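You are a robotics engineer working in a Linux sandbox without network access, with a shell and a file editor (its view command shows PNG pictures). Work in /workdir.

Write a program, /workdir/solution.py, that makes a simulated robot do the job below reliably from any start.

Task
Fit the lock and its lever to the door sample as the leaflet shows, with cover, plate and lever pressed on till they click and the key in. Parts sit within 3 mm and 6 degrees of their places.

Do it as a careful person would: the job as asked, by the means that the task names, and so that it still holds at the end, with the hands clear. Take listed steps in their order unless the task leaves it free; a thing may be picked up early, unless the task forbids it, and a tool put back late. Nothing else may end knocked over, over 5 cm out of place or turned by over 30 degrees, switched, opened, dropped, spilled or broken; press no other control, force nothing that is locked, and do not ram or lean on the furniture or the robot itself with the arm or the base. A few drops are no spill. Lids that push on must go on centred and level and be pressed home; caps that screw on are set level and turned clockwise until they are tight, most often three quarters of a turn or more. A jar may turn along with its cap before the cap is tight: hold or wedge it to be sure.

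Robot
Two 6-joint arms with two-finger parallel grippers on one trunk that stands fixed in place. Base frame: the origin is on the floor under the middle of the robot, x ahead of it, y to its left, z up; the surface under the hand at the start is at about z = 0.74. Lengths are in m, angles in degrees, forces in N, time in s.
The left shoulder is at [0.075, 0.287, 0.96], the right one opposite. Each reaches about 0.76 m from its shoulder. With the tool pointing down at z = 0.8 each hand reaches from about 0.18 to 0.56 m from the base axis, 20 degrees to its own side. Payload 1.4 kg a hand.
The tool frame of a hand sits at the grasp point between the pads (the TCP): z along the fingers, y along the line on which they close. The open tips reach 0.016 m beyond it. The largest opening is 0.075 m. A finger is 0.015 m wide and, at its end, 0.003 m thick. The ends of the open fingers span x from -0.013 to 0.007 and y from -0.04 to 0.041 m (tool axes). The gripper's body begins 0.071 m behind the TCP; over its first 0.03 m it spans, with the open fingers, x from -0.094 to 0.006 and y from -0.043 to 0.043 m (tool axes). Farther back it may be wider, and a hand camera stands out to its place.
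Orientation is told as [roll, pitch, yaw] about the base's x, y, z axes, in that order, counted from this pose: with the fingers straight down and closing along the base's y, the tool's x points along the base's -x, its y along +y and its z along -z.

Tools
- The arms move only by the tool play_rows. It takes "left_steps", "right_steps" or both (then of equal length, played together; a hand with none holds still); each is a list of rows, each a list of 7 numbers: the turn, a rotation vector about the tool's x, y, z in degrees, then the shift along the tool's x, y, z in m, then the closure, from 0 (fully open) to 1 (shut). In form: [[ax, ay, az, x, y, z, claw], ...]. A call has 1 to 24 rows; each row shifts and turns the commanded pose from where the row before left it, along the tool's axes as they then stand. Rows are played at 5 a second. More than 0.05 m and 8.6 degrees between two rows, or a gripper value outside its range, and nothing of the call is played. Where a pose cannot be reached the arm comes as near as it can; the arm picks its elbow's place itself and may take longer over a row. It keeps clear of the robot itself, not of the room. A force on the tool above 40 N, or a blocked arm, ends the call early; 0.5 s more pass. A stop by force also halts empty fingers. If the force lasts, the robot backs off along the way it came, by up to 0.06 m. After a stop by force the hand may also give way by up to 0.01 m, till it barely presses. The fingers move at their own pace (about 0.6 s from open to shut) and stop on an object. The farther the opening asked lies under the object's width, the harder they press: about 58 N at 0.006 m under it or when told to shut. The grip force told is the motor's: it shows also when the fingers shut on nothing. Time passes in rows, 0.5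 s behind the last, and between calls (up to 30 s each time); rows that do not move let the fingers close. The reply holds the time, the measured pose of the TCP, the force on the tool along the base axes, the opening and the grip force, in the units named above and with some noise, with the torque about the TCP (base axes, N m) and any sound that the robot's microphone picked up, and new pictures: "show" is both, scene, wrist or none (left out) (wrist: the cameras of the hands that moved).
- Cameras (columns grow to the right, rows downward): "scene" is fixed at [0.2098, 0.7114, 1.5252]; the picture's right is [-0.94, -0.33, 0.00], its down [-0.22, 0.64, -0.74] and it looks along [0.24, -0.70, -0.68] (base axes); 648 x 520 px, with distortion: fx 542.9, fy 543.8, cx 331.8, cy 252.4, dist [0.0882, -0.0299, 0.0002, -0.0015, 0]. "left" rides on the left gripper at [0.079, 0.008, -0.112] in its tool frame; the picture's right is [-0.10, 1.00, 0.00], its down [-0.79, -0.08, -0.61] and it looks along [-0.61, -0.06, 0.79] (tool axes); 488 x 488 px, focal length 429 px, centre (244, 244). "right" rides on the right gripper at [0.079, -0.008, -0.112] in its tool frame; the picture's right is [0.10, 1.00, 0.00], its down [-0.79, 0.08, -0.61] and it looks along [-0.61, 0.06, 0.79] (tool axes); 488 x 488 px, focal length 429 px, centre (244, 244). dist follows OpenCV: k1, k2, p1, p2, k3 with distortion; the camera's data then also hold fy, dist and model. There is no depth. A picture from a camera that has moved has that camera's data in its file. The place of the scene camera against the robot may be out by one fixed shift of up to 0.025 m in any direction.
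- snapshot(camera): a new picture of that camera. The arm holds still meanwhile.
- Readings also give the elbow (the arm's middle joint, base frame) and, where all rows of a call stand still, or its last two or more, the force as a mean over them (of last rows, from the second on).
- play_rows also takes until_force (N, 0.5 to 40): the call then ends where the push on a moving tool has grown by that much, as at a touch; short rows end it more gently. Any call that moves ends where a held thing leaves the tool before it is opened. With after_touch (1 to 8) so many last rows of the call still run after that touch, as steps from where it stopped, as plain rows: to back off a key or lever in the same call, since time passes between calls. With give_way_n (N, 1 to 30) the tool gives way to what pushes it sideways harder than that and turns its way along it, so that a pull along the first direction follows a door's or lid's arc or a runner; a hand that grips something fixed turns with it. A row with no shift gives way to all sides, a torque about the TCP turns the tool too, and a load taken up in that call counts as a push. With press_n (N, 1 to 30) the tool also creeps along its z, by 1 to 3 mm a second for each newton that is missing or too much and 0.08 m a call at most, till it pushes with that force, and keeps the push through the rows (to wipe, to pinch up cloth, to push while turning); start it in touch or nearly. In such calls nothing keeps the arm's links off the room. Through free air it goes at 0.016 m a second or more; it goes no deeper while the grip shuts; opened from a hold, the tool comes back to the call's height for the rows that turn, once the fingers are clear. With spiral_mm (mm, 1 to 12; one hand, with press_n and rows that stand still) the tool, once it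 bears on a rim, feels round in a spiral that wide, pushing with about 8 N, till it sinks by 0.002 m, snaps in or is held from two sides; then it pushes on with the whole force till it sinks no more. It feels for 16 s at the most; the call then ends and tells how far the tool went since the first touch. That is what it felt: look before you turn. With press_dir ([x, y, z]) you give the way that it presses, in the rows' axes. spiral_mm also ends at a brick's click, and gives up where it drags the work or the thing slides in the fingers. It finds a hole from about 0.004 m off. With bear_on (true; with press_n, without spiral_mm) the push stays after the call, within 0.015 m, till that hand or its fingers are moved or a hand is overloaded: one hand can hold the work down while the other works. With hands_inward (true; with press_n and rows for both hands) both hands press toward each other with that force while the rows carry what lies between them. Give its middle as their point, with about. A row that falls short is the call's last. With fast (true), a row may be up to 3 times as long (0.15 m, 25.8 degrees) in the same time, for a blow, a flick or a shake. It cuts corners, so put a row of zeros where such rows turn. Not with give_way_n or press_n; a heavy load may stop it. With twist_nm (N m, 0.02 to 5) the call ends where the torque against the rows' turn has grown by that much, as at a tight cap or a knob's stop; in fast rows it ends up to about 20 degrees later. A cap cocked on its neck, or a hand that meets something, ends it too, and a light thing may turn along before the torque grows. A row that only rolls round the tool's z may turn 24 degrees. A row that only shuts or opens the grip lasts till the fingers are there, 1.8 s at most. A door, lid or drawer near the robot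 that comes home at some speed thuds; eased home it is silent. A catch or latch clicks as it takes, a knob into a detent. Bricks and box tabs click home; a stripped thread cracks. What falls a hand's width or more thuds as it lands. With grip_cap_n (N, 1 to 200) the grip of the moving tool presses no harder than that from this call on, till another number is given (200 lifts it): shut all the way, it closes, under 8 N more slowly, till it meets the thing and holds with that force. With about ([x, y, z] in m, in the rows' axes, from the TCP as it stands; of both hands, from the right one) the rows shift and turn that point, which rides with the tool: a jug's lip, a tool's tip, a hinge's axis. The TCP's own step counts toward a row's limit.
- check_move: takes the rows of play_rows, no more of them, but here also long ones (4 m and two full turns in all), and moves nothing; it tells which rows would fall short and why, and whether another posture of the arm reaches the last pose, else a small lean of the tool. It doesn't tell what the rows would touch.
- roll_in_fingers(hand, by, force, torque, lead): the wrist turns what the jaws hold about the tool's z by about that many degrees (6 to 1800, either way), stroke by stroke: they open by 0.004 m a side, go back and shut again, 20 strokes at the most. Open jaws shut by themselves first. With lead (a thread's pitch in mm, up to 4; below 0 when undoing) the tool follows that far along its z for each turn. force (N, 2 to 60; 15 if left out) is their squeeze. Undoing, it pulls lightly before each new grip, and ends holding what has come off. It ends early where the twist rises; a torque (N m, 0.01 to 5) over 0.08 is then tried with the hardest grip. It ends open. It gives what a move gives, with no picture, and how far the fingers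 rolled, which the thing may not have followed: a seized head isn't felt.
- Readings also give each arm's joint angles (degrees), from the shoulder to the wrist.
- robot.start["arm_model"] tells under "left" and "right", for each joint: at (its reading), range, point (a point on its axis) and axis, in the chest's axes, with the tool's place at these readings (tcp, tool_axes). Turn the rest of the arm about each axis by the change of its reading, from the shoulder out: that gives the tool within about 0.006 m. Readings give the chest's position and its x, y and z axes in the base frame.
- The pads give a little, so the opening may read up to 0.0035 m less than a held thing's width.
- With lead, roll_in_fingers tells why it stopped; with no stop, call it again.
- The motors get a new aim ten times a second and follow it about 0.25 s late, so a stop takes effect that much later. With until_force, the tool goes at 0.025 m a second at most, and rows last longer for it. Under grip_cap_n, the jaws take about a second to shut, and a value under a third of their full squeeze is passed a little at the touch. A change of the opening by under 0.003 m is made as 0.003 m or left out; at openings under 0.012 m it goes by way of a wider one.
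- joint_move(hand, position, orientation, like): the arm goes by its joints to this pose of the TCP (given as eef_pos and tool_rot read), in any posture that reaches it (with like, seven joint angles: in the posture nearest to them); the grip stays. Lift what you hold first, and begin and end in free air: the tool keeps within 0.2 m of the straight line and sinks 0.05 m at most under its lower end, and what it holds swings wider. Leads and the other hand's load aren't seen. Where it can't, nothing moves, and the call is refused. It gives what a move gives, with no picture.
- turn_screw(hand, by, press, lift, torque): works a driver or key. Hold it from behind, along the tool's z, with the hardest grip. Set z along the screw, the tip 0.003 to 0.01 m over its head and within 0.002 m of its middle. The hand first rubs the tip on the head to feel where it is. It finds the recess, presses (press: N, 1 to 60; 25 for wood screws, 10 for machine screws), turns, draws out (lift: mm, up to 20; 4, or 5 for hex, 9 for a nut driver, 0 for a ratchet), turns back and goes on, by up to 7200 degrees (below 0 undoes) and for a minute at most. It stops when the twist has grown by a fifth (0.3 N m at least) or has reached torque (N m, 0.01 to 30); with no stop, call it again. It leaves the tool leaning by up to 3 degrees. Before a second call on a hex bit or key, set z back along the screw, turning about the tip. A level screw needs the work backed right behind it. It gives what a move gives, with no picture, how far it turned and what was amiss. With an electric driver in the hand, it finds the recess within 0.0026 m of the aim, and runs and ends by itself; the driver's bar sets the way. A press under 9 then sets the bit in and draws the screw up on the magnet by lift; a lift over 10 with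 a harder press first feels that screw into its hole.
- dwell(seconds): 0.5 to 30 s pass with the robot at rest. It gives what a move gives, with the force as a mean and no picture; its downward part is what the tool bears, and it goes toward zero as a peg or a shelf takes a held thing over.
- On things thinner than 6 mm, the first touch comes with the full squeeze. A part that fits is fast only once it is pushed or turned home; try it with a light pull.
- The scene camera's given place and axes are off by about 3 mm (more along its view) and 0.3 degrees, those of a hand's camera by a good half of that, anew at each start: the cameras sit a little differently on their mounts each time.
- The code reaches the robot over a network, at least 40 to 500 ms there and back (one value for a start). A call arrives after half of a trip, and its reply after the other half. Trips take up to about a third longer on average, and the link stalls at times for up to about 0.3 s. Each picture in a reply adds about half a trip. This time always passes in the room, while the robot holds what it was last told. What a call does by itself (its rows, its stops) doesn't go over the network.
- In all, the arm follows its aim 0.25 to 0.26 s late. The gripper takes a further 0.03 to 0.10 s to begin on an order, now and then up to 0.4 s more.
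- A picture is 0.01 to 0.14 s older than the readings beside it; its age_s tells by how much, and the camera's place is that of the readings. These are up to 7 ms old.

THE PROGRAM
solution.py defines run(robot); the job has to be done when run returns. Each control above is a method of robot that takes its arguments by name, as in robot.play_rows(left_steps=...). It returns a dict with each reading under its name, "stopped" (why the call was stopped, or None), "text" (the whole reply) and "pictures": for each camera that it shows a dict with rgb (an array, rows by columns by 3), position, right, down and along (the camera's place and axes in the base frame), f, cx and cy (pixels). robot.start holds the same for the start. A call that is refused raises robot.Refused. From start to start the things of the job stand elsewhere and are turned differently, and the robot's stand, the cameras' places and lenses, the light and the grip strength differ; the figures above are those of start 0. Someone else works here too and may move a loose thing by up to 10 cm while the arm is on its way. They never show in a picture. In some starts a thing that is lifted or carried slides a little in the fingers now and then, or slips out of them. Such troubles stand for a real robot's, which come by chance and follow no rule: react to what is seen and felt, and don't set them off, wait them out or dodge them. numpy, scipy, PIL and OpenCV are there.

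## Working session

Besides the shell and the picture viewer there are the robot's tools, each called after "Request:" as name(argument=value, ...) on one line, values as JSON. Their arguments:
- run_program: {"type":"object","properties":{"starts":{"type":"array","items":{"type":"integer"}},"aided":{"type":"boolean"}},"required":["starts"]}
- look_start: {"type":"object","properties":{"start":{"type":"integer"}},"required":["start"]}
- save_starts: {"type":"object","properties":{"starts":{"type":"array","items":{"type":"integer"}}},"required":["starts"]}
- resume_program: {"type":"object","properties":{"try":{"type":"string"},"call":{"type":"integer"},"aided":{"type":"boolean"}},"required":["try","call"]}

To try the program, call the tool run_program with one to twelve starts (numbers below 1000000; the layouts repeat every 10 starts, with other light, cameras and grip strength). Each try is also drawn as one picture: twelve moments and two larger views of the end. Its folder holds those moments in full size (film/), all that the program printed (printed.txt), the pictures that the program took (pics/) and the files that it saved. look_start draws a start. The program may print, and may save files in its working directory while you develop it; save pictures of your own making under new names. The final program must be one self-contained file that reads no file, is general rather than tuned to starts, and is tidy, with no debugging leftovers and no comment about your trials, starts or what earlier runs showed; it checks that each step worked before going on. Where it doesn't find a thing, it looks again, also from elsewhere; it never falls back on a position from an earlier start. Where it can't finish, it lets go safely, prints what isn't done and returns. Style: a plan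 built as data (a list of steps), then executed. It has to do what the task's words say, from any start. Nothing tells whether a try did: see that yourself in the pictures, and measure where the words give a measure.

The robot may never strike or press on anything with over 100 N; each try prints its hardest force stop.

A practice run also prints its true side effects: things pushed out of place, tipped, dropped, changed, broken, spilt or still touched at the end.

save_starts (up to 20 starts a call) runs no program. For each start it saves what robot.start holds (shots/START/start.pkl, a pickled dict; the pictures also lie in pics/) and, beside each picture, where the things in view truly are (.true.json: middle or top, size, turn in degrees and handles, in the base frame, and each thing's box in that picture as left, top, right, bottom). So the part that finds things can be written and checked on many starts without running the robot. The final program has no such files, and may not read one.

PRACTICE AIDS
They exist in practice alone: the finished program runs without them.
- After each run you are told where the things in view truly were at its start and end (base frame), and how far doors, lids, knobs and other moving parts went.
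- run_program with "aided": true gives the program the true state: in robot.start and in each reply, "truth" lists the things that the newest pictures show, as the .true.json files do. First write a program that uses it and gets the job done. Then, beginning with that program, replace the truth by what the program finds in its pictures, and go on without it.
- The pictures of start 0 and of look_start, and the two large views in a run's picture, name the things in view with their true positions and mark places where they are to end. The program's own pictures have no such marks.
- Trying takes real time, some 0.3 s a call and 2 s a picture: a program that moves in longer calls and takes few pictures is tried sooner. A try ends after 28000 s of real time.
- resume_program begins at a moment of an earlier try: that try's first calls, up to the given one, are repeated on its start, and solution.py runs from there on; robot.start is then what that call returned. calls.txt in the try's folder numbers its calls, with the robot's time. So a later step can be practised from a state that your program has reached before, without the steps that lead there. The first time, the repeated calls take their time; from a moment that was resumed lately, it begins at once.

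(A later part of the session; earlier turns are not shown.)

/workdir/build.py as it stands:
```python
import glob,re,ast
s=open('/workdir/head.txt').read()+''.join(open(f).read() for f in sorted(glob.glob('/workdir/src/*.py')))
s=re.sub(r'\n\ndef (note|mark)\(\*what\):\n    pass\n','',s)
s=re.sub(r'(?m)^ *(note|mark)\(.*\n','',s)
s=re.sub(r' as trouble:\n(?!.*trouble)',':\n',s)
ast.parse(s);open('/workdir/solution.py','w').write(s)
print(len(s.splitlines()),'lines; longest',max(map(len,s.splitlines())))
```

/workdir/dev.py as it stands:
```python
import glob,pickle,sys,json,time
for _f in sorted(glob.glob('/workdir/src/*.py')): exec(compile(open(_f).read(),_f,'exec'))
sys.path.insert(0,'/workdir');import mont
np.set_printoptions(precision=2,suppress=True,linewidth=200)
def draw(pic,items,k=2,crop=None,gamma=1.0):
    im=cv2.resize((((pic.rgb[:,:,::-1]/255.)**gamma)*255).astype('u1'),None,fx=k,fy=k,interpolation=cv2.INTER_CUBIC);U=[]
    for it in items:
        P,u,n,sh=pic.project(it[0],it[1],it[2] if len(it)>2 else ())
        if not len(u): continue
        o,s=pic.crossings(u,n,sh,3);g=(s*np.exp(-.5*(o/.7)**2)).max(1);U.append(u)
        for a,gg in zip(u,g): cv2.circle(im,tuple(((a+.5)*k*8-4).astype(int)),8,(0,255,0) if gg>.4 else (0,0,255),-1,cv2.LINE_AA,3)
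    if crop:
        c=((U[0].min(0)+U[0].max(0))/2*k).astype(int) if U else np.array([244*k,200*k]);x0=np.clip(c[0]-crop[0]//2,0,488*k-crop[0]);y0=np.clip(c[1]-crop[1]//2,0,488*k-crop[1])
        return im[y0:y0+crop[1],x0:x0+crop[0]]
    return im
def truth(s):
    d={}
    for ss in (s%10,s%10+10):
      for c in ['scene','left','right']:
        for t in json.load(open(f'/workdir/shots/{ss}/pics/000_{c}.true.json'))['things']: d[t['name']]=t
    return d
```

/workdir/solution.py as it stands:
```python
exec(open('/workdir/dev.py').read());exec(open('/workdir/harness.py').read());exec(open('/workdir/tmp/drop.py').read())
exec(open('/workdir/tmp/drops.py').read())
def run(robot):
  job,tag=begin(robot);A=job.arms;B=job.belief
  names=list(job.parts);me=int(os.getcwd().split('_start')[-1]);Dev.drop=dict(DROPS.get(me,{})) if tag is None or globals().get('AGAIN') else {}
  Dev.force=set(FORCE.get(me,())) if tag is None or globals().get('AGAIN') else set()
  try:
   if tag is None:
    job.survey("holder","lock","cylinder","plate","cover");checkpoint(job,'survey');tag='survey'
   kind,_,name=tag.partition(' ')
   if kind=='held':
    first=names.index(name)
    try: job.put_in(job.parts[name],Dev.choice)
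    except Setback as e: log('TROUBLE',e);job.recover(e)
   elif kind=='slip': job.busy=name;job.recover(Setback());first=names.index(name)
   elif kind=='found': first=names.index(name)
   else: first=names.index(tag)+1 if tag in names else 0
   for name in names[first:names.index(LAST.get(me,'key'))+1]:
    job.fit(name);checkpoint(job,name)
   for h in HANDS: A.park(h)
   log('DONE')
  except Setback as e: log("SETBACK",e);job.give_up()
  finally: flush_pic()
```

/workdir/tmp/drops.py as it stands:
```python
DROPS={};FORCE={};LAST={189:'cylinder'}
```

```bash
cd /workdir && python build.py && cp solution.py tmp/fallback4.py && sed -n 1,760p solution.py | cut -c1-140 | head -c 29000
```

```text
2979 lines; longest 130
"""Fits a mortise lock, its cylinder, spindle, rose, cover, keyhole plate, lever and key to a door sample.

The things are found by drawing their shapes onto the hand cameras' pictures. A Kalman filter keeps
their poses together with the arms' errors. The steps of the job are listed in PLAN at the end.
"""

from contextlib import suppress
from copy import copy
from functools import lru_cache
from itertools import combinations, islice, product

import numpy as np
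import cv2
from scipy.spatial import ConvexHull
from scipy.spatial.transform import Rotation

MM = 0.001
X, Y, Z = np.eye(3)


# ---------------------------------------------------------------- poses

def unit(v):
    v = np.asarray(v, float)
    return v / np.linalg.norm(v, axis=-1, keepdims=True)


def rot(vector):
    """The rotation matrix of a rotation vector in radians."""
    return cv2.Rodrigues(np.asarray(vector, float))[0]


def turn(axis, degrees):
    return rot(np.asarray(axis, float) * np.radians(degrees))


def rotvec(matrix):
    return Rotation.from_matrix(matrix[:3, :3]).as_rotvec()


def pose(place=(0, 0, 0), axes=None):
    result = np.eye(4)
    result[:3, 3] = place
    if axes is not None:
        result[:3, :3] = axes
    return result


def flat(x, y, z, yaw):
    return pose((x, y, z), turn(Z, yaw))


def lying_on(down):
    """The least turn that brings a direction to point down."""
    return Rotation.align_vectors([-Z], [down])[0]


def inv(a):
    return pose(-a[:3, :3].T @ a[:3, 3], a[:3, :3].T)


def carry(a, points):
    return np.asarray(points, float) @ a[:3, :3].T + a[:3, 3]


def nudge(six):
    """The pose of a small shift (first three) and turn (last three)."""
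    return pose(six[:3], rot(six[3:6]))


def six_of(a):
    return np.r_[a[:3, 3], rotvec(a)]


def yaw_of(a):
    return np.degrees(np.arctan2(a[1, 0] - a[0, 1], a[0, 0] + a[1, 1]))


def tilt_of(a):
    return np.degrees(np.arccos(np.clip(a[2, 2], -1, 1)))


def wrap(degrees, period=360.0):
    return (degrees + period / 2) % period - period / 2


def shifted(a, by):
    return pose(a[:3, 3] + by, a[:3, :3])


def about(point, axes):
    """The pose that turns round a point given in millimetres."""
    return pose((np.eye(3) - axes) @ point * MM, axes)


def apart(a, b):
    """The distance and the angle in degrees between two poses."""
    return np.linalg.norm(a[:3, 3] - b[:3, 3]), np.degrees(np.linalg.norm(rotvec(inv(a) @ b)))


# ---------------------------------------------------------------- shapes

def spaced(points, count):
    """So many of the points, chosen far from each other."""
    chosen, room = [], np.linalg.norm(points - points.mean(0), axis=1) + 1
    for _ in range(count):
        chosen.append(points[room.argmax()])
        room = np.minimum(room, np.linalg.norm(points - chosen[-1], axis=1))
    return np.array(chosen)


class Shape:
    """A rigid thing as sampled edges, round tubes and convex solids. It is built in millimetres.

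    An edge sample holds its place, its direction, the normals of the two faces that meet there,
    a shade (1 where the inner side of a hole's rim is to be the darker one) and its rounding.
    """

    def __init__(self):
        self.edges = np.zeros((0, 14))
        self.rounding, self.hollow = 0.0, False
        self.tubes = np.zeros((0, 7))
        self.solids = []
        self.cloud = np.zeros((0, 3))

    def samples(self, places, directions, first, second, shade=0):
        count = len(places)
        columns = [np.broadcast_to(v, (count, 3)) for v in (np.asarray(places) * MM, directions, first, second)]
        self.edges = np.vstack([self.edges, np.hstack(columns + [np.tile((shade, self.rounding * MM), (count, 1))])])

    def line(self, a, b, first, second=None, step=3.0, shade=0):
        a, b = np.array(a, float), np.array(b, float)
        count = max(2, int(np.linalg.norm(b - a) / step + 0.37))
        share = (np.arange(count) + 0.75) / (count + 0.5)
        self.samples(a + share[:, None] * (b - a), unit(b - a), first, first if second is None else second, shade)

    def arc(self, centre, radius, face, wall=False, span=(0, 360), step=2.0, shade=0):
        """A circle in a face that looks along x or z."""
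        count = max(10, int(np.radians(span[1] - span[0]) * radius / step + 0.37))
        angles = np.radians(span[0] + (np.arange(count)[:, None] + 0.5) / count * (span[1] - span[0]))
        out = np.cos(angles) * np.cross(Y, np.abs(face)) + np.sin(angles) * Y
        self.samples(centre + radius * out, np.cross(face, out), face, out if wall else face, shade)

    def rim(self, points, face, step=3.0, shade=0, closed=True):
        """The rim of a hole or mark in a face, counter-clockwise as seen from outside."""
        for a, b in list(zip(points, points[1:] + points[:1]))[:None if closed else -1]:
            self.line(a, b, face, step=step, shade=shade)

    def square(self, centre, half, face=Z):
        """The rim of a square hole in a face that looks along z."""
        corners = [np.add(centre, (half * x, half * y, 0)) for x, y in ((-1, -1), (1, -1), (1, 1), (-1, 1))]
        self.rim(corners[::int(face[2])], face, 2, shade=1)

    def keyhole(self, centre, radius, half_width, length, face=Z):
        """The rim of a cylinder's profile: a round end at the centre and a blade toward -y."""
        half = np.arcsin(half_width / radius)
        root = -radius * np.cos(half)
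        self.arc(centre, radius, face, span=(np.degrees(half) - 90, 270 - np.degrees(half)), step=1.5, shade=1)
        outline = [(-half_width, root, 0), (-half_width, -length, 0), (half_width, -length, 0), (half_width, root, 0)]
        self.rim([np.add(centre, p) for p in outline[::int(face[2])]], face, 1.5, shade=1, closed=False)

    def solid(self, points):
        points = np.array(points, float) * MM
        hull = ConvexHull(points)
        self.solids.append(hull.equations[np.unique(hull.equations.round(6), axis=0, return_index=True)[1]])
        ends = points[hull.simplices], points[np.roll(hull.simplices, 1, axis=1)]
        cloud = np.linspace(*ends, 2 + int(np.ptp(points, axis=0).max() / 0.005)).reshape(-1, 3)
        cells = np.unique(np.round(cloud / 0.006).astype(int) @ (1, 1000, 1000000), return_index=True)[1]
        self.cloud = np.vstack([self.cloud, points, cloud[cells]])
        self.low, self.high = self.cloud.min(0), self.cloud.max(0)
        self.middle, self.radius = (self.low + self.high) / 2, np.linalg.norm(self.high - self.low) / 2

    def block(self, low, high):
        self.solid([(x, y, z) for x in (low[0], high[0]) for y in (low[1], high[1]) for z in (low[2], high[2])])

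    def box(self, low, high, step=3.0, without=()):
        """A box with its edges, but for those that border on the faces named, as '-z'."""
        ends = np.array([low, high], float)
        for k in range(3):
            i, j = (k + 1) % 3, (k + 2) % 3
            for u in (0, 1):
                for v in (0, 1):
                    if "-+"[u] + "xyz"[i] in without or "-+"[v] + "xyz"[j] in without:
                        continue
                    a, b = ends.copy()
                    a[i] = b[i] = ends[u, i]
                    a[j] = b[j] = ends[v, j]
                    self.line(a, b, np.eye(3)[i] * (2 * u - 1), np.eye(3)[j] * (2 * v - 1), step)
        self.block(low, high)

    def prism(self, corners, length, step):
        """An open run of corners, counter-clockwise round the vector `length`, drawn out along it."""
        corners, axis = np.array(corners, float), unit(length)
        normals = list(unit(np.cross(np.diff(corners, axis=0), axis)))
        for a, b, normal in zip(corners, corners[1:], normals):
            self.line(a, b, -axis, normal, 1.5)
            self.line(a + length, b + length, axis, normal, 1.5)
        for corner, first, second in zip(corners, normals[:1] + normals, normals + normals[-1:]):
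            self.line(corner, corner + length, first, second, step)
        self.solid(np.vstack([corners, corners + length]))

    def rod(self, a, b, radius, step=2.0, outline=True):
        a, b = np.array(a, float), np.array(b, float)
        axis = unit(b - a)
        u = unit(np.cross(axis, Y if abs(axis[1]) < 0.9 else X))
        angles = np.arange(20)[:, None] * np.pi / 10
        ring = radius * (np.cos(angles) * u + np.sin(angles) * np.cross(axis, u))
        self.solid(np.vstack([a + ring, b + ring]))
        if outline:
            self.outline(a, b, radius, step)

    def outline(self, a, b, radius, step):
        count = max(3, int(np.linalg.norm(b - a) / step + 0.37))
        share = (np.arange(count)[:, None] + 0.75) / (count + 0.5)
        self.tube(a + share * (b - a), np.tile(unit(b - a), (count, 1)), radius)

    def tube(self, middles, axes, radius):
        self.tubes = np.vstack([self.tubes, np.c_[middles * MM, axes, np.full(len(middles), radius * MM)]])

    def disc(self, radius, height, rounding=0.0, step=2.5):
        """A disc that hangs below the origin, with a rounded upper edge."""
        self.rounding = rounding
        self.arc((0, 0, 0), radius, Z, wall=True, step=step)
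        self.rounding = 0.0
        self.arc((0, 0, -height), radius, -Z, wall=True, step=step)
        self.rod((0, 0, -height), (0, 0, -rounding), radius)

    def cup(self, radius, height, wall):
        """A disc that is open below."""
        self.disc(radius, height, 1.0)
        self.arc((0, 0, -height), radius - wall, -Z, step=2.5)
        self.hollow = True

    def core(self, count):
        """So many points a little way in from the shape's outlines."""
        places, _, first, second = self.edges[:, :12].reshape(-1, 4, 3).transpose(1, 0, 2)
        points = np.vstack([(places - 0.002 * (first + second))[(first * second).sum(1) < 0.9], self.tubes[:, :3]])
        return spaced(points, count)

    def unshaded(self):
        """A copy whose holes may look light or dark."""
        other = copy(self)
        other.edges = self.edges * (np.arange(14) != 12)
        return other

    def seen_from(self, eye):
        """Places, directions and shades of the edges and outlines that face the eye; fewer where they run toward it."""
        places, directions, first, second = self.edges[:, :12].reshape(-1, 4, 3).transpose(1, 0, 2)
        sight = unit(eye - places)
        a, b = (sight * first).sum(1)[:, None], (sight * second).sum(1)[:, None]
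        normals = np.where(a * b < 0, np.abs(b) * first + np.abs(a) * second, first + 0.35 * second)
        sharp = (first * second).sum(1, keepdims=True) > 0.5
        places = places + np.where(sharp, 0, self.edges[:, 13:] * (unit(normals) - first - second))
        parts = [np.c_[places, directions, self.edges[:, 12]][np.maximum(a, b)[:, 0] > 0.03]]
        middles, axes, radii = np.split(self.tubes, (3, 6), axis=1)
        across = np.cross(np.cross(axes, eye - middles), axes)
        ratio = np.minimum(radii / np.linalg.norm(across, axis=1, keepdims=True), 1)
        for side in (-1, 1):
            out = ratio * unit(across) + side * np.sqrt(1 - ratio ** 2) * np.cross(axes, unit(across))
            parts.append(np.c_[middles + radii * out, axes, 0 * radii][ratio[:, 0] < 0.9])
        found = np.vstack(parts)
        sideways = np.linalg.norm(np.cross(found[:, 3:6], unit(eye - found[:, :3])), axis=1)
        return found[np.arange(len(found)) * 0.618 % 1 < 2.5 * sideways]

    def hides(self, points, eye, grow=-0.15 * MM):
        """Which of the points lie behind or in this shape, as seen from the eye."""
        hidden = np.zeros(len(points), bool)
        for planes in self.solids:
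            at_point = points @ planes[:, :3].T + planes[:, 3] - grow
            at_eye = planes[:, :3] @ eye + planes[:, 3] - grow
            with np.errstate(divide="ignore", invalid="ignore"):
                share = at_point / (at_point - at_eye)
            enters = np.where((at_point > 0) & (at_eye <= 0), share, 0).max(1)
            leaves = np.where((at_point <= 0) & (at_eye > 0), share, 1).min(1)
            hidden |= ~((at_point > 0) & (at_eye > 0)).any(1) & (enters < leaves)
        return hidden

    def distances(self, points):
        return np.min([(points @ planes[:, :3].T + planes[:, 3]).max(1) for planes in self.solids], 0)

    def distance(self, points, limit):
        """How far the nearest of the points is from this shape, or the limit if that is less."""
        near = points[((points > self.low - limit) & (points < self.high + limit)).all(1)]
        return min(limit, self.distances(near).min()) if len(near) else limit


def gap(first, first_place, second, second_place, limit=0.03):
    """The room between two shapes, up to a limit; below 0 where they overlap."""
    between = inv(first_place) @ second_place
    if np.linalg.norm(carry(between, second.middle) - first.middle) > first.radius + second.radius + limit:
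        return limit
    room = first.distance(carry(between, second.cloud), limit)
    return min(room, second.distance(carry(inv(between), first.cloud), limit))


# ---------------------------------------------------------------- the things of the job
# All share the axes of the door sample: x into the door from its edge, y from the keyhole
# toward the spindle, z up.

def door_shape():
    """Origin: the middle of the spindle hole in the upper face."""
    s = Shape()
    s.rounding = 0.8
    s.box((-55.05, -170, -39.8), (95, 110, -0.1), step=6)
    s.arc((0, 0, 0), 7.55, Z, shade=1, step=1.5)
    for x in (-19, 19):
        s.arc((x, 0, 0), 3.4, Z, shade=1, step=1.5)
    s.keyhole((0, -72, 0), 8.9, 5.5, 25.05)
    s.rim([(-55, 88.3, -30.3), (-55, -148.2, -30.3), (-55, -148.2, -9.6), (-55, 88.3, -9.6)], -X, 6)
    return s


def stand_shape():
    """The blocks and the base plate under the door sample, in the door's frame."""
    s = Shape()
    s.block((-51, -190, -66), (108, 130, -57.5))
    s.block((-47, -167, -58), (94, 107, -40))
    return s


def rest_shape():
    """The lock's rest, in the frame of the lock that lies on it."""
    s = Shape()
    s.box((-47, -120.5, -31), (25, 60.5, -24), step=5)
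    for y in (-105.5, -37, 33):
        s.box((-45, y - 8, -24), (22.5, y + 8, -7.4), step=4, without=("-z",))
    return s


def mortise_shape():
    """The mouth of the empty mortise, in the door's frame."""
    s = Shape()
    s.rim([(-51.8, 53, -12.4), (-51.8, 53, -27.5), (-51.8, -113, -27.5), (-51.8, -113, -12.4)],
          -X, 4, shade=1, closed=False)
    return s


def door_with_mortise():
    s = door_shape()
    s.edges = np.vstack([s.edges, mortise_shape().edges])
    s.solids.pop()
    s.block((-51.8, -169.7, -39.5), (94.7, 109.7, -0.2))
    s.block((-55, -169.7, -9.6), (-51.8, 109.7, -0.2))
    s.block((-55, -169.7, -39.5), (-51.8, 109.7, -30.3))
    return s


def lock_shape():
    """Origin: the middle of the square hole, halfway through the case."""
    s = Shape()
    s.box((-55, -147.5, -9.8), (-52, 87.5, 9.8), step=5)
    s.box((-52, -112.3, -7), (24.7, 52.3, 7), step=4, without=("-x",))
    for face in (Z, -Z):
        s.keyhole(7 * face - 72 * Y, 8.9, 5.4, 24.9, face)
        s.square(7 * face, 4.2, face)
    s.arc((0, 0, 7), 10.6, Z)
    s.rim([(-55.2, -59, -4.5), (-55.2, -94, -4.5), (-55.2, -94, 4.5), (-55.2, -59, 4.5)], -X, 2.5)
    latch = [(-55, -5.5), (-66, 2.8), (-66, 5.5), (-55, 5.5)]
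    s.prism([(x, 10, z) for x, z in latch], 28 * Y, 2.0)
    for y in (73.7, -133.7):
        s.arc((-55.1, y, 0), 2.8, -X, shade=1)
    return s


def holder_shape():
    """Origin: the middle of the upper face."""
    s = Shape()
    s.box((-70, -100, -29.5), (69.5, 99.7, 0), step=5)
    s.keyhole((-40, 25, 0), 9.1, 5.6, 25.2)
    s.block((16, -63.7, 0), (23.4, -56.3, 27))
    return s


def cylinder_shape():
    """Origin: the mouth of the keyway."""
    s = Shape()
    blade = [(-5, -6.9), (-5, -21.5), (-2, -24.5), (2, -24.5), (5, -21.5), (5, -6.9)]
    s.prism([(x, y, -66.6) for x, y in blade], 66.6 * Z, 4)
    for z, face in ((0, Z), (-66.6, -Z)):
        s.arc((0, 0, z), 8.5, face, wall=True, span=(-54, 234), step=1.5)
    s.rod((0, 0, -66.6), (0, 0, 0), 8.5, step=3)
    s.block((-3, -21, -68), (3, 5, -66.6))
    s.rim([(-2.1, -5.3, 0), (2.1, -5.3, 0), (2.1, 5.3, 0), (-2.1, 5.3, 0)], Z, 1.5)
    cam = [(-6.9, -28.8), (-16, -28.8), (-16, -37.6), (-6.9, -37.6)]
    for side in (-1, 1):
        s.rim([(5.05 * side, y, z) for y, z in cam[::side]], side * X, 1.5, shade=1)
    return s


def spindle_shape():
    """Origin: the middle of the upper end."""
    s = Shape()
    s.box((-4, -4, -90.3), (4, 4, -1.7), step=2.5, without=("-z", "+z"))
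    for end, shoulder, face in ((0, -1.7, Z), (-92, -90.3, -Z)):
        for k in range(4):
            out, along = turn(Z, 90 * k)[:, :2].T
            s.line(4 * (out - along) + shoulder * Z, 4 * (out + along) + shoulder * Z, out, unit(out + face), 1.5)
            s.line(2.6 * (out - along) + end * Z, 2.6 * (out + along) + end * Z, face, unit(out + face), 1.5)
    return s


def rose_shape():
    """Origin: the middle of the upper face."""
    s = Shape()
    s.disc(24.9, 7.8)
    s.arc((0, 0, 0), 6.2, Z, step=1.5)
    s.arc((0, 0, -7.8), 7.3, -Z, step=2.5)
    for x in (-19, 19):
        s.rod((x, 0, -17), (x, 0, -7.8), 3, step=1.2)
    return s


def cover_shape():
    """Origin: the middle of the upper face."""
    s = Shape()
    s.cup(27, 8.9, 1.7)
    for z, face in ((0, Z), (-1.2, -Z)):
        s.arc((0, 0, z), 6.3, face, shade=1, step=1.3)
    return s


def plate_shape():
    """Origin: the middle of the upper face. The lower face looks the same."""
    s = Shape()
    s.disc(27, 8.9, 1.0)
    for z, face in ((0, Z), (-8.9, -Z)):
        s.keyhole((0, 8.1, z), 9, 5.5, 25.2, face)
    return s


def lever_shape():
    """Origin: the mouth of the socket."""
    s = Shape()
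    s.arc((0, 0, 0), 9.5, -Z, wall=True, step=1.0)
    s.square((0, 0, 0), 4.2, -Z)
    s.rod((0, 0, 0), (0, 0, 40.4), 9.5)
    angles = np.radians(np.arange(0, 360, 9))[:, None]
    out = np.cos(angles) * X + np.sin(angles) * Y
    s.samples(9.5 * out + 30.3 * Z, np.cross(Z, out), out, out)
    angles = np.radians(np.arange(7.5, 90, 15))[:, None]
    s.tube((10, 0, 40.4) + 10 * (np.sin(angles) * Z - np.cos(angles) * X), np.cos(angles) * Z + np.sin(angles) * X, 9.5)
    s.solid([(x, y, z) for y in (-7, 7) for x, z in ((-5, 40), (5, 40), (10, 45), (10, 55), (0, 49))])
    s.rod((10, 0, 50.4), (122.2, 0, 50.4), 9.5, step=4)
    s.arc((122.2, 0, 50.4), 9.5, X, wall=True, step=1.0)
    return s


def key_shape():
    """Origin: the middle of the head's upper edge."""
    s = Shape()
    corners = np.array(list(product((-0.65, 0.65), (-10.25, 10.25), (-21.6, -2.1))))
    for a, b in combinations(corners, 2):
        if np.count_nonzero(a - b) == 1:
            s.outline(a, b, 2.2, 1.3)
    s.solid((corners[:, None] + 2.2 * unit([v for v in product((-1, 0, 1), repeat=3) if any(v)])).reshape(-1, 3))
    half = [(1.2, 7, -23.8), (1.2, 7, -30), (1.2, 4.3, -30), (1.2, 4.3, -51.3), (0.5, 1.5, -56)]
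    blade = np.array(half + [(x, -y, z) for x, y, z in half[::-1]])
    for a, b in zip(blade, blade[1:]):
        for side in (-1, 1):
            s.line(a * (side, 1, 1), b * (side, 1, 1), side * X, unit(np.cross(X, b - a)), 1.3)
    s.block((-1.2, -7, -30), (1.2, 7, -23.8))
    s.solid(np.vstack([blade[2:8], blade[2:8] * (-1, 1, 1)]))
    return s


def finger_shape(opening, tips=True):
    """The fingers and the gripper's body in the tool frame, with edges near the tips."""
    s = Shape()
    for side in (-1, 1):
        def at(x, out, z):
            return x, side * (opening / MM / 2 + out), z
        s.line(at(7.05, 3.05, 13.2), at(7.05, 6.7, -7.3), X, step=1.5)
        s.line(at(7.3, 7.75, -13.3), at(7.3, 15.7, -32.3), X, step=1.5)
        s.line(at(6, 0.6, 16.1), at(6, 2.0, 16.1), X, step=0.5)
        s.line(at(3, 0, 14.45), at(-2, 0, 14.45), -side * Y, step=1.2)
        s.line(at(-9, 0, 10.2), at(-36.2, 1.2, -21.3), -side * Y, step=3)
        waist = [at(-26, 0, -10), at(7, 0, -10), at(-26, 3, -10), at(7, 7.3, -10)]
        if tips:
            s.solid(waist + [at(7, 0, 16), at(-5, 0, 15), at(7, 2.6, 16), at(-5, 2.6, 15)])
        s.solid(waist + [at(7, 22, -47), at(7, 24, -66), at(7, 0, -66), at(-76, 0, -66), at(-76, 24, -66)])
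        s.solid([at(x, out, z) for out in (0, 24) for x, z in ((-55, -48), (-94, -60), (-94, -72), (-55, -72))])
    s.block((-94, -43, -101), (9, 43, -64))
    return s


def hand_shape(opening, tips=True):
    """The gripper with its camera and wrist, in the tool frame."""
    return built_hand(round(opening / MM), tips)


@lru_cache(maxsize=None)
def built_hand(opening_mm, tips):
    s = finger_shape(opening_mm * MM, tips)
    s.solid([(x, y, z) for y in (-22, 22) for x, z in ((89, -102), (67, -119), (84, -141), (106, -124))])
    s.rod((-12, 0, -138), (80, 0, -124), 14, outline=False)
    s.rod((-44, 0, -200), (-44, 0, -101), 33, outline=False)
    return s


@lru_cache(maxsize=1)
def forearm_shape():
    """Origin: the wrist's pitch joint; z runs toward the elbow."""
    s = Shape()
    s.rod((0, 0, -35), (0, 0, 250), 40, outline=False)
    return s


@lru_cache(maxsize=1)
def wrist_shape():
    """The motor of the wrist's side joint. Origin: where the last two axes meet; z runs along the motor."""
    s = Shape()
    s.rod((0, 0, 0), (0, 0, 105), 33, outline=False)
    return s


@lru_cache(maxsize=1)
def platform_shape():
    """The robot's own platform and post in the base frame, with the margin that the robot keeps."""
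    s = Shape()
    s.solid([(x, y, z) for y in (-480, 480) for x, z in ((60, 843), (166, 843), (166, 878), (152, 893), (60, 893))])
    s.block((-80, -50, 900), (20, 50, 1400))
    return s


# ---------------------------------------------------------------- pictures

class Picture:
    """A hand camera's picture with its edge strengths and the shapes that block part of it."""

    def __init__(self, data):
        self.rgb = data["rgb"]
        self.focal = data["f"]
        self.centre = np.array([data["cx"], data["cy"]]) - 0.5
        self.size = np.array(self.rgb.shape[1::-1])
        self.blockers = []
        self.smooth = cv2.GaussianBlur(self.rgb.astype(np.float32), (0, 0), 0.7)
        self.level = cv2.GaussianBlur(self.smooth.mean(2), (0, 0), 4) + 25
        dx, dy = (cv2.Sobel(self.smooth, -1, *k, scale=1 / 8) / self.level[..., None] for k in ((1, 0), (0, 1)))
        self.slopes = dx, dy
        self.faint = max(0.012, 1.6 * np.median(np.sqrt((dx * dx + dy * dy).sum(2))[:170]))
        self.fields = {}
        red, green, blue = np.log(cv2.GaussianBlur(self.smooth, (0, 0), 1) + 8).transpose(2, 0, 1)
        warmth, yellow = red - blue, 1.5 * green - 0.5 * red - blue
        cool = np.clip(np.median(warmth[:170]), 0.27, 0.48) - warmth
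        yellow -= np.clip(np.median(yellow[:170]), 0.1, 0.22)
        dark = np.median(green[:170]) - green
        dull = np.maximum(cool / 0.33, np.minimum((dark - 0.15) / 0.4, (cool + 0.17) / 0.12))
        black = np.minimum((dark - 0.25) / 0.35, cool / 0.2)
        self.tints = np.clip(np.dstack([cool / 0.33, (yellow - 0.1) / 0.15, (red - green - 0.6) / 0.3, dull, black]), 0, 1)
        brass = ((yellow > 0.15) & (self.level > 55)).astype(np.uint8)
        self.paints = {"grey": (cool > 0.12) & (self.level > 70), "any": np.ones(cool.shape, bool),
                       "brass": cv2.dilate(brass, np.ones((5, 5), np.uint8)) > 0}

    def at(self, values, pixels):
        """The values under these pixels, with 0 outside the picture."""
        whole = np.clip(pixels + 0.5, 0, self.size - 1).astype(np.int32)
        return values[whole[..., 1], whole[..., 0]] * (np.abs(whole - pixels).max(-1) < 1)

    def pixels(self, points):
        return self.centre + self.focal * points[..., :2] / np.maximum(points[..., 2:], 0.01)

    def gleams(self, points):
        """Whether these points show brass that is brighter than the ground; its shaded sides then have faint edges."""
        brass, light = (self.at(values[..., 1], self.pixels(points)).mean() for values in (self.tints, self.smooth))
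        return brass > 0.9 and light > np.median(self.smooth[:170, :, 1])

    def field(self, blur):
        """Per pixel: the edges' doubled direction and the way in which it gets brighter, both bounded."""
        if blur not in self.fields:
            dx, dy = self.slopes
            power = (dx * dx + dy * dy).sum(2) + (2 * self.faint) ** 2
            rise = 1 / np.sqrt(3 * (power + (4 * self.faint) ** 2))
            planes = [(dx * dx - dy * dy).sum(2) / power, 2 * (dx * dy).sum(2) / power,
                      dx.sum(2) * rise, dy.sum(2) * rise]
            self.fields[blur] = cv2.GaussianBlur(np.dstack(planes).astype(np.float32), (0, 0), blur)
        return self.fields[blur]

    def unblocked(self, points, blockers=()):
        """Which points, given in the camera's frame, are in the picture and not behind something."""
        pixels = self.pixels(points)
        free = (points[:, 2] > 0.03) & (pixels > 3).all(1) & (pixels < self.size - 4).all(1)
        for shape, place, grow in [*self.blockers, *blockers]:
            back = inv(place)
            free[free] = ~shape.hides(carry(back, points[free]), back[:3, 3], grow)
        return free

    def open_pixels(self, blockers=()):
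        """Which pixels look past the fingers and these shapes."""
        rows, columns = np.mgrid[0:self.size[1]:4, 0:self.size[0]:4] + 2.0
        rays = np.c_[(np.c_[columns.ravel(), rows.ravel()] - self.centre) / self.focal, np.ones(rows.size)]
        return self.unblocked(2 * rays, blockers).reshape(rows.shape).repeat(4, 0).repeat(4, 1)

    def project(self, shape, place, blockers=(), clip=True):
        """Points, pixels, edge normals and shades of a shape that stands at `place` in the camera's frame."""
        eye = inv(place)[:3, 3]
        edges = shape.seen_from(eye)
        if not shape.hollow:
            edges = edges[~shape.hides(edges[:, :3], eye)]
        if clip:
            edges = edges[self.unblocked(carry(place, edges[:, :3]), blockers)]
        pixels = self.pixels(carry(place, edges[:, :3]))
        along = unit(self.pixels(carry(place, edges[:, :3] + 1e-4 * edges[:, 3:6])) - pixels + 1e-12)
        return edges[:, :3], pixels, np.c_[along[:, 1], -along[:, 0]], edges[:, 6]

    def crossings(self, pixels, normals, shades, reach, most=5):
        """Offsets and strengths of the strongest edges that lie across each normal, within reach."""
        steps = np.arange(-reach - 1, reach + 1.01, 0.5)
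        along = np.c_[-normals[:, 1], normals[:, 0]]
        profile = 0
        for k in (-1.5, 0, 1.5):
            grid = ((pixels + k * along)[:, None] + steps[None, :, None] * normals[:, None]).astype(np.float32)
            profile = profile + cv2.remap(self.smooth, grid, None, cv2.INTER_CUBIC, borderMode=cv2.BORDER_REPLICATE)
        level = self.level[pixels[:, 1].astype(int), pixels[:, 0].astype(int)]
        slope = (profile[:, 2:] - profile[:, :-2]) / (3 * level[:, None, None])
        size = np.linalg.norm(slope, axis=2)
        before, here, after = size[:, :-2], size[:, 1:-1], size[:, 2:]
        peak = (here > after) & (here >= before) & ~((shades[:, None] > 0) & (slope[:, 1:-1].sum(2) > 0))
        offsets = steps[2:-2] + 0.25 * (before - after) / np.minimum(before - 2 * here + after, -1e-9)
        order = np.argsort(-here * peak, axis=1)[:, :most]
        here, peak, offsets = (np.take_along_axis(v, order, 1) for v in (here, peak, offsets))
        strength = peak * here ** 2 / (here ** 2 + (1.5 * self.faint) ** 2) * (0.75 + 0.25 * here / (here + 0.1))
        return np.where(peak, offsets, 0), strength


class Fit:
    """Where a shape stands in a camera's frame, how well its edges agree, and what they tell."""

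    def __init__(self, place, matches=(), shades=(), information=np.zeros((6, 6)), pull=np.zeros(6), depth_error=0 * Z):
        self.place, self.count = place, len(matches)
        self.quality = np.mean(matches) if self.count else 0.0
        self.merit = self.count * (self.quality - 0.35)
        holes = np.compress(shades, matches)
        self.holes = holes.mean() if len(holes) >= 10 else None
        noise = spread(0.12, 0.06) + np.pad(np.outer(depth_error, depth_error), (0, 3))
        temper = np.linalg.inv(np.eye(6) + information @ noise)
        self.information, self.pull = temper @ information, temper @ pull

    def good(self, quality=0.42, count=30):
        return self.quality >= quality and self.count >= count


def pixel_slopes(picture, place, points, normals):
    """How far each edge point moves along its normal as the shape shifts and turns in its own frame."""
    seen = carry(place, points)
    pull = picture.focal / seen[:, 2:] * np.c_[normals, -(normals * seen[:, :2]).sum(1) / seen[:, 2]]
    pull = pull @ place[:3, :3]
    return np.c_[pull, np.cross(points, pull)]


def refine(picture, shape, start, expected, stiffness, blockers=(), reach=6.0):
    """Draws a shape onto the picture's edges,
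```

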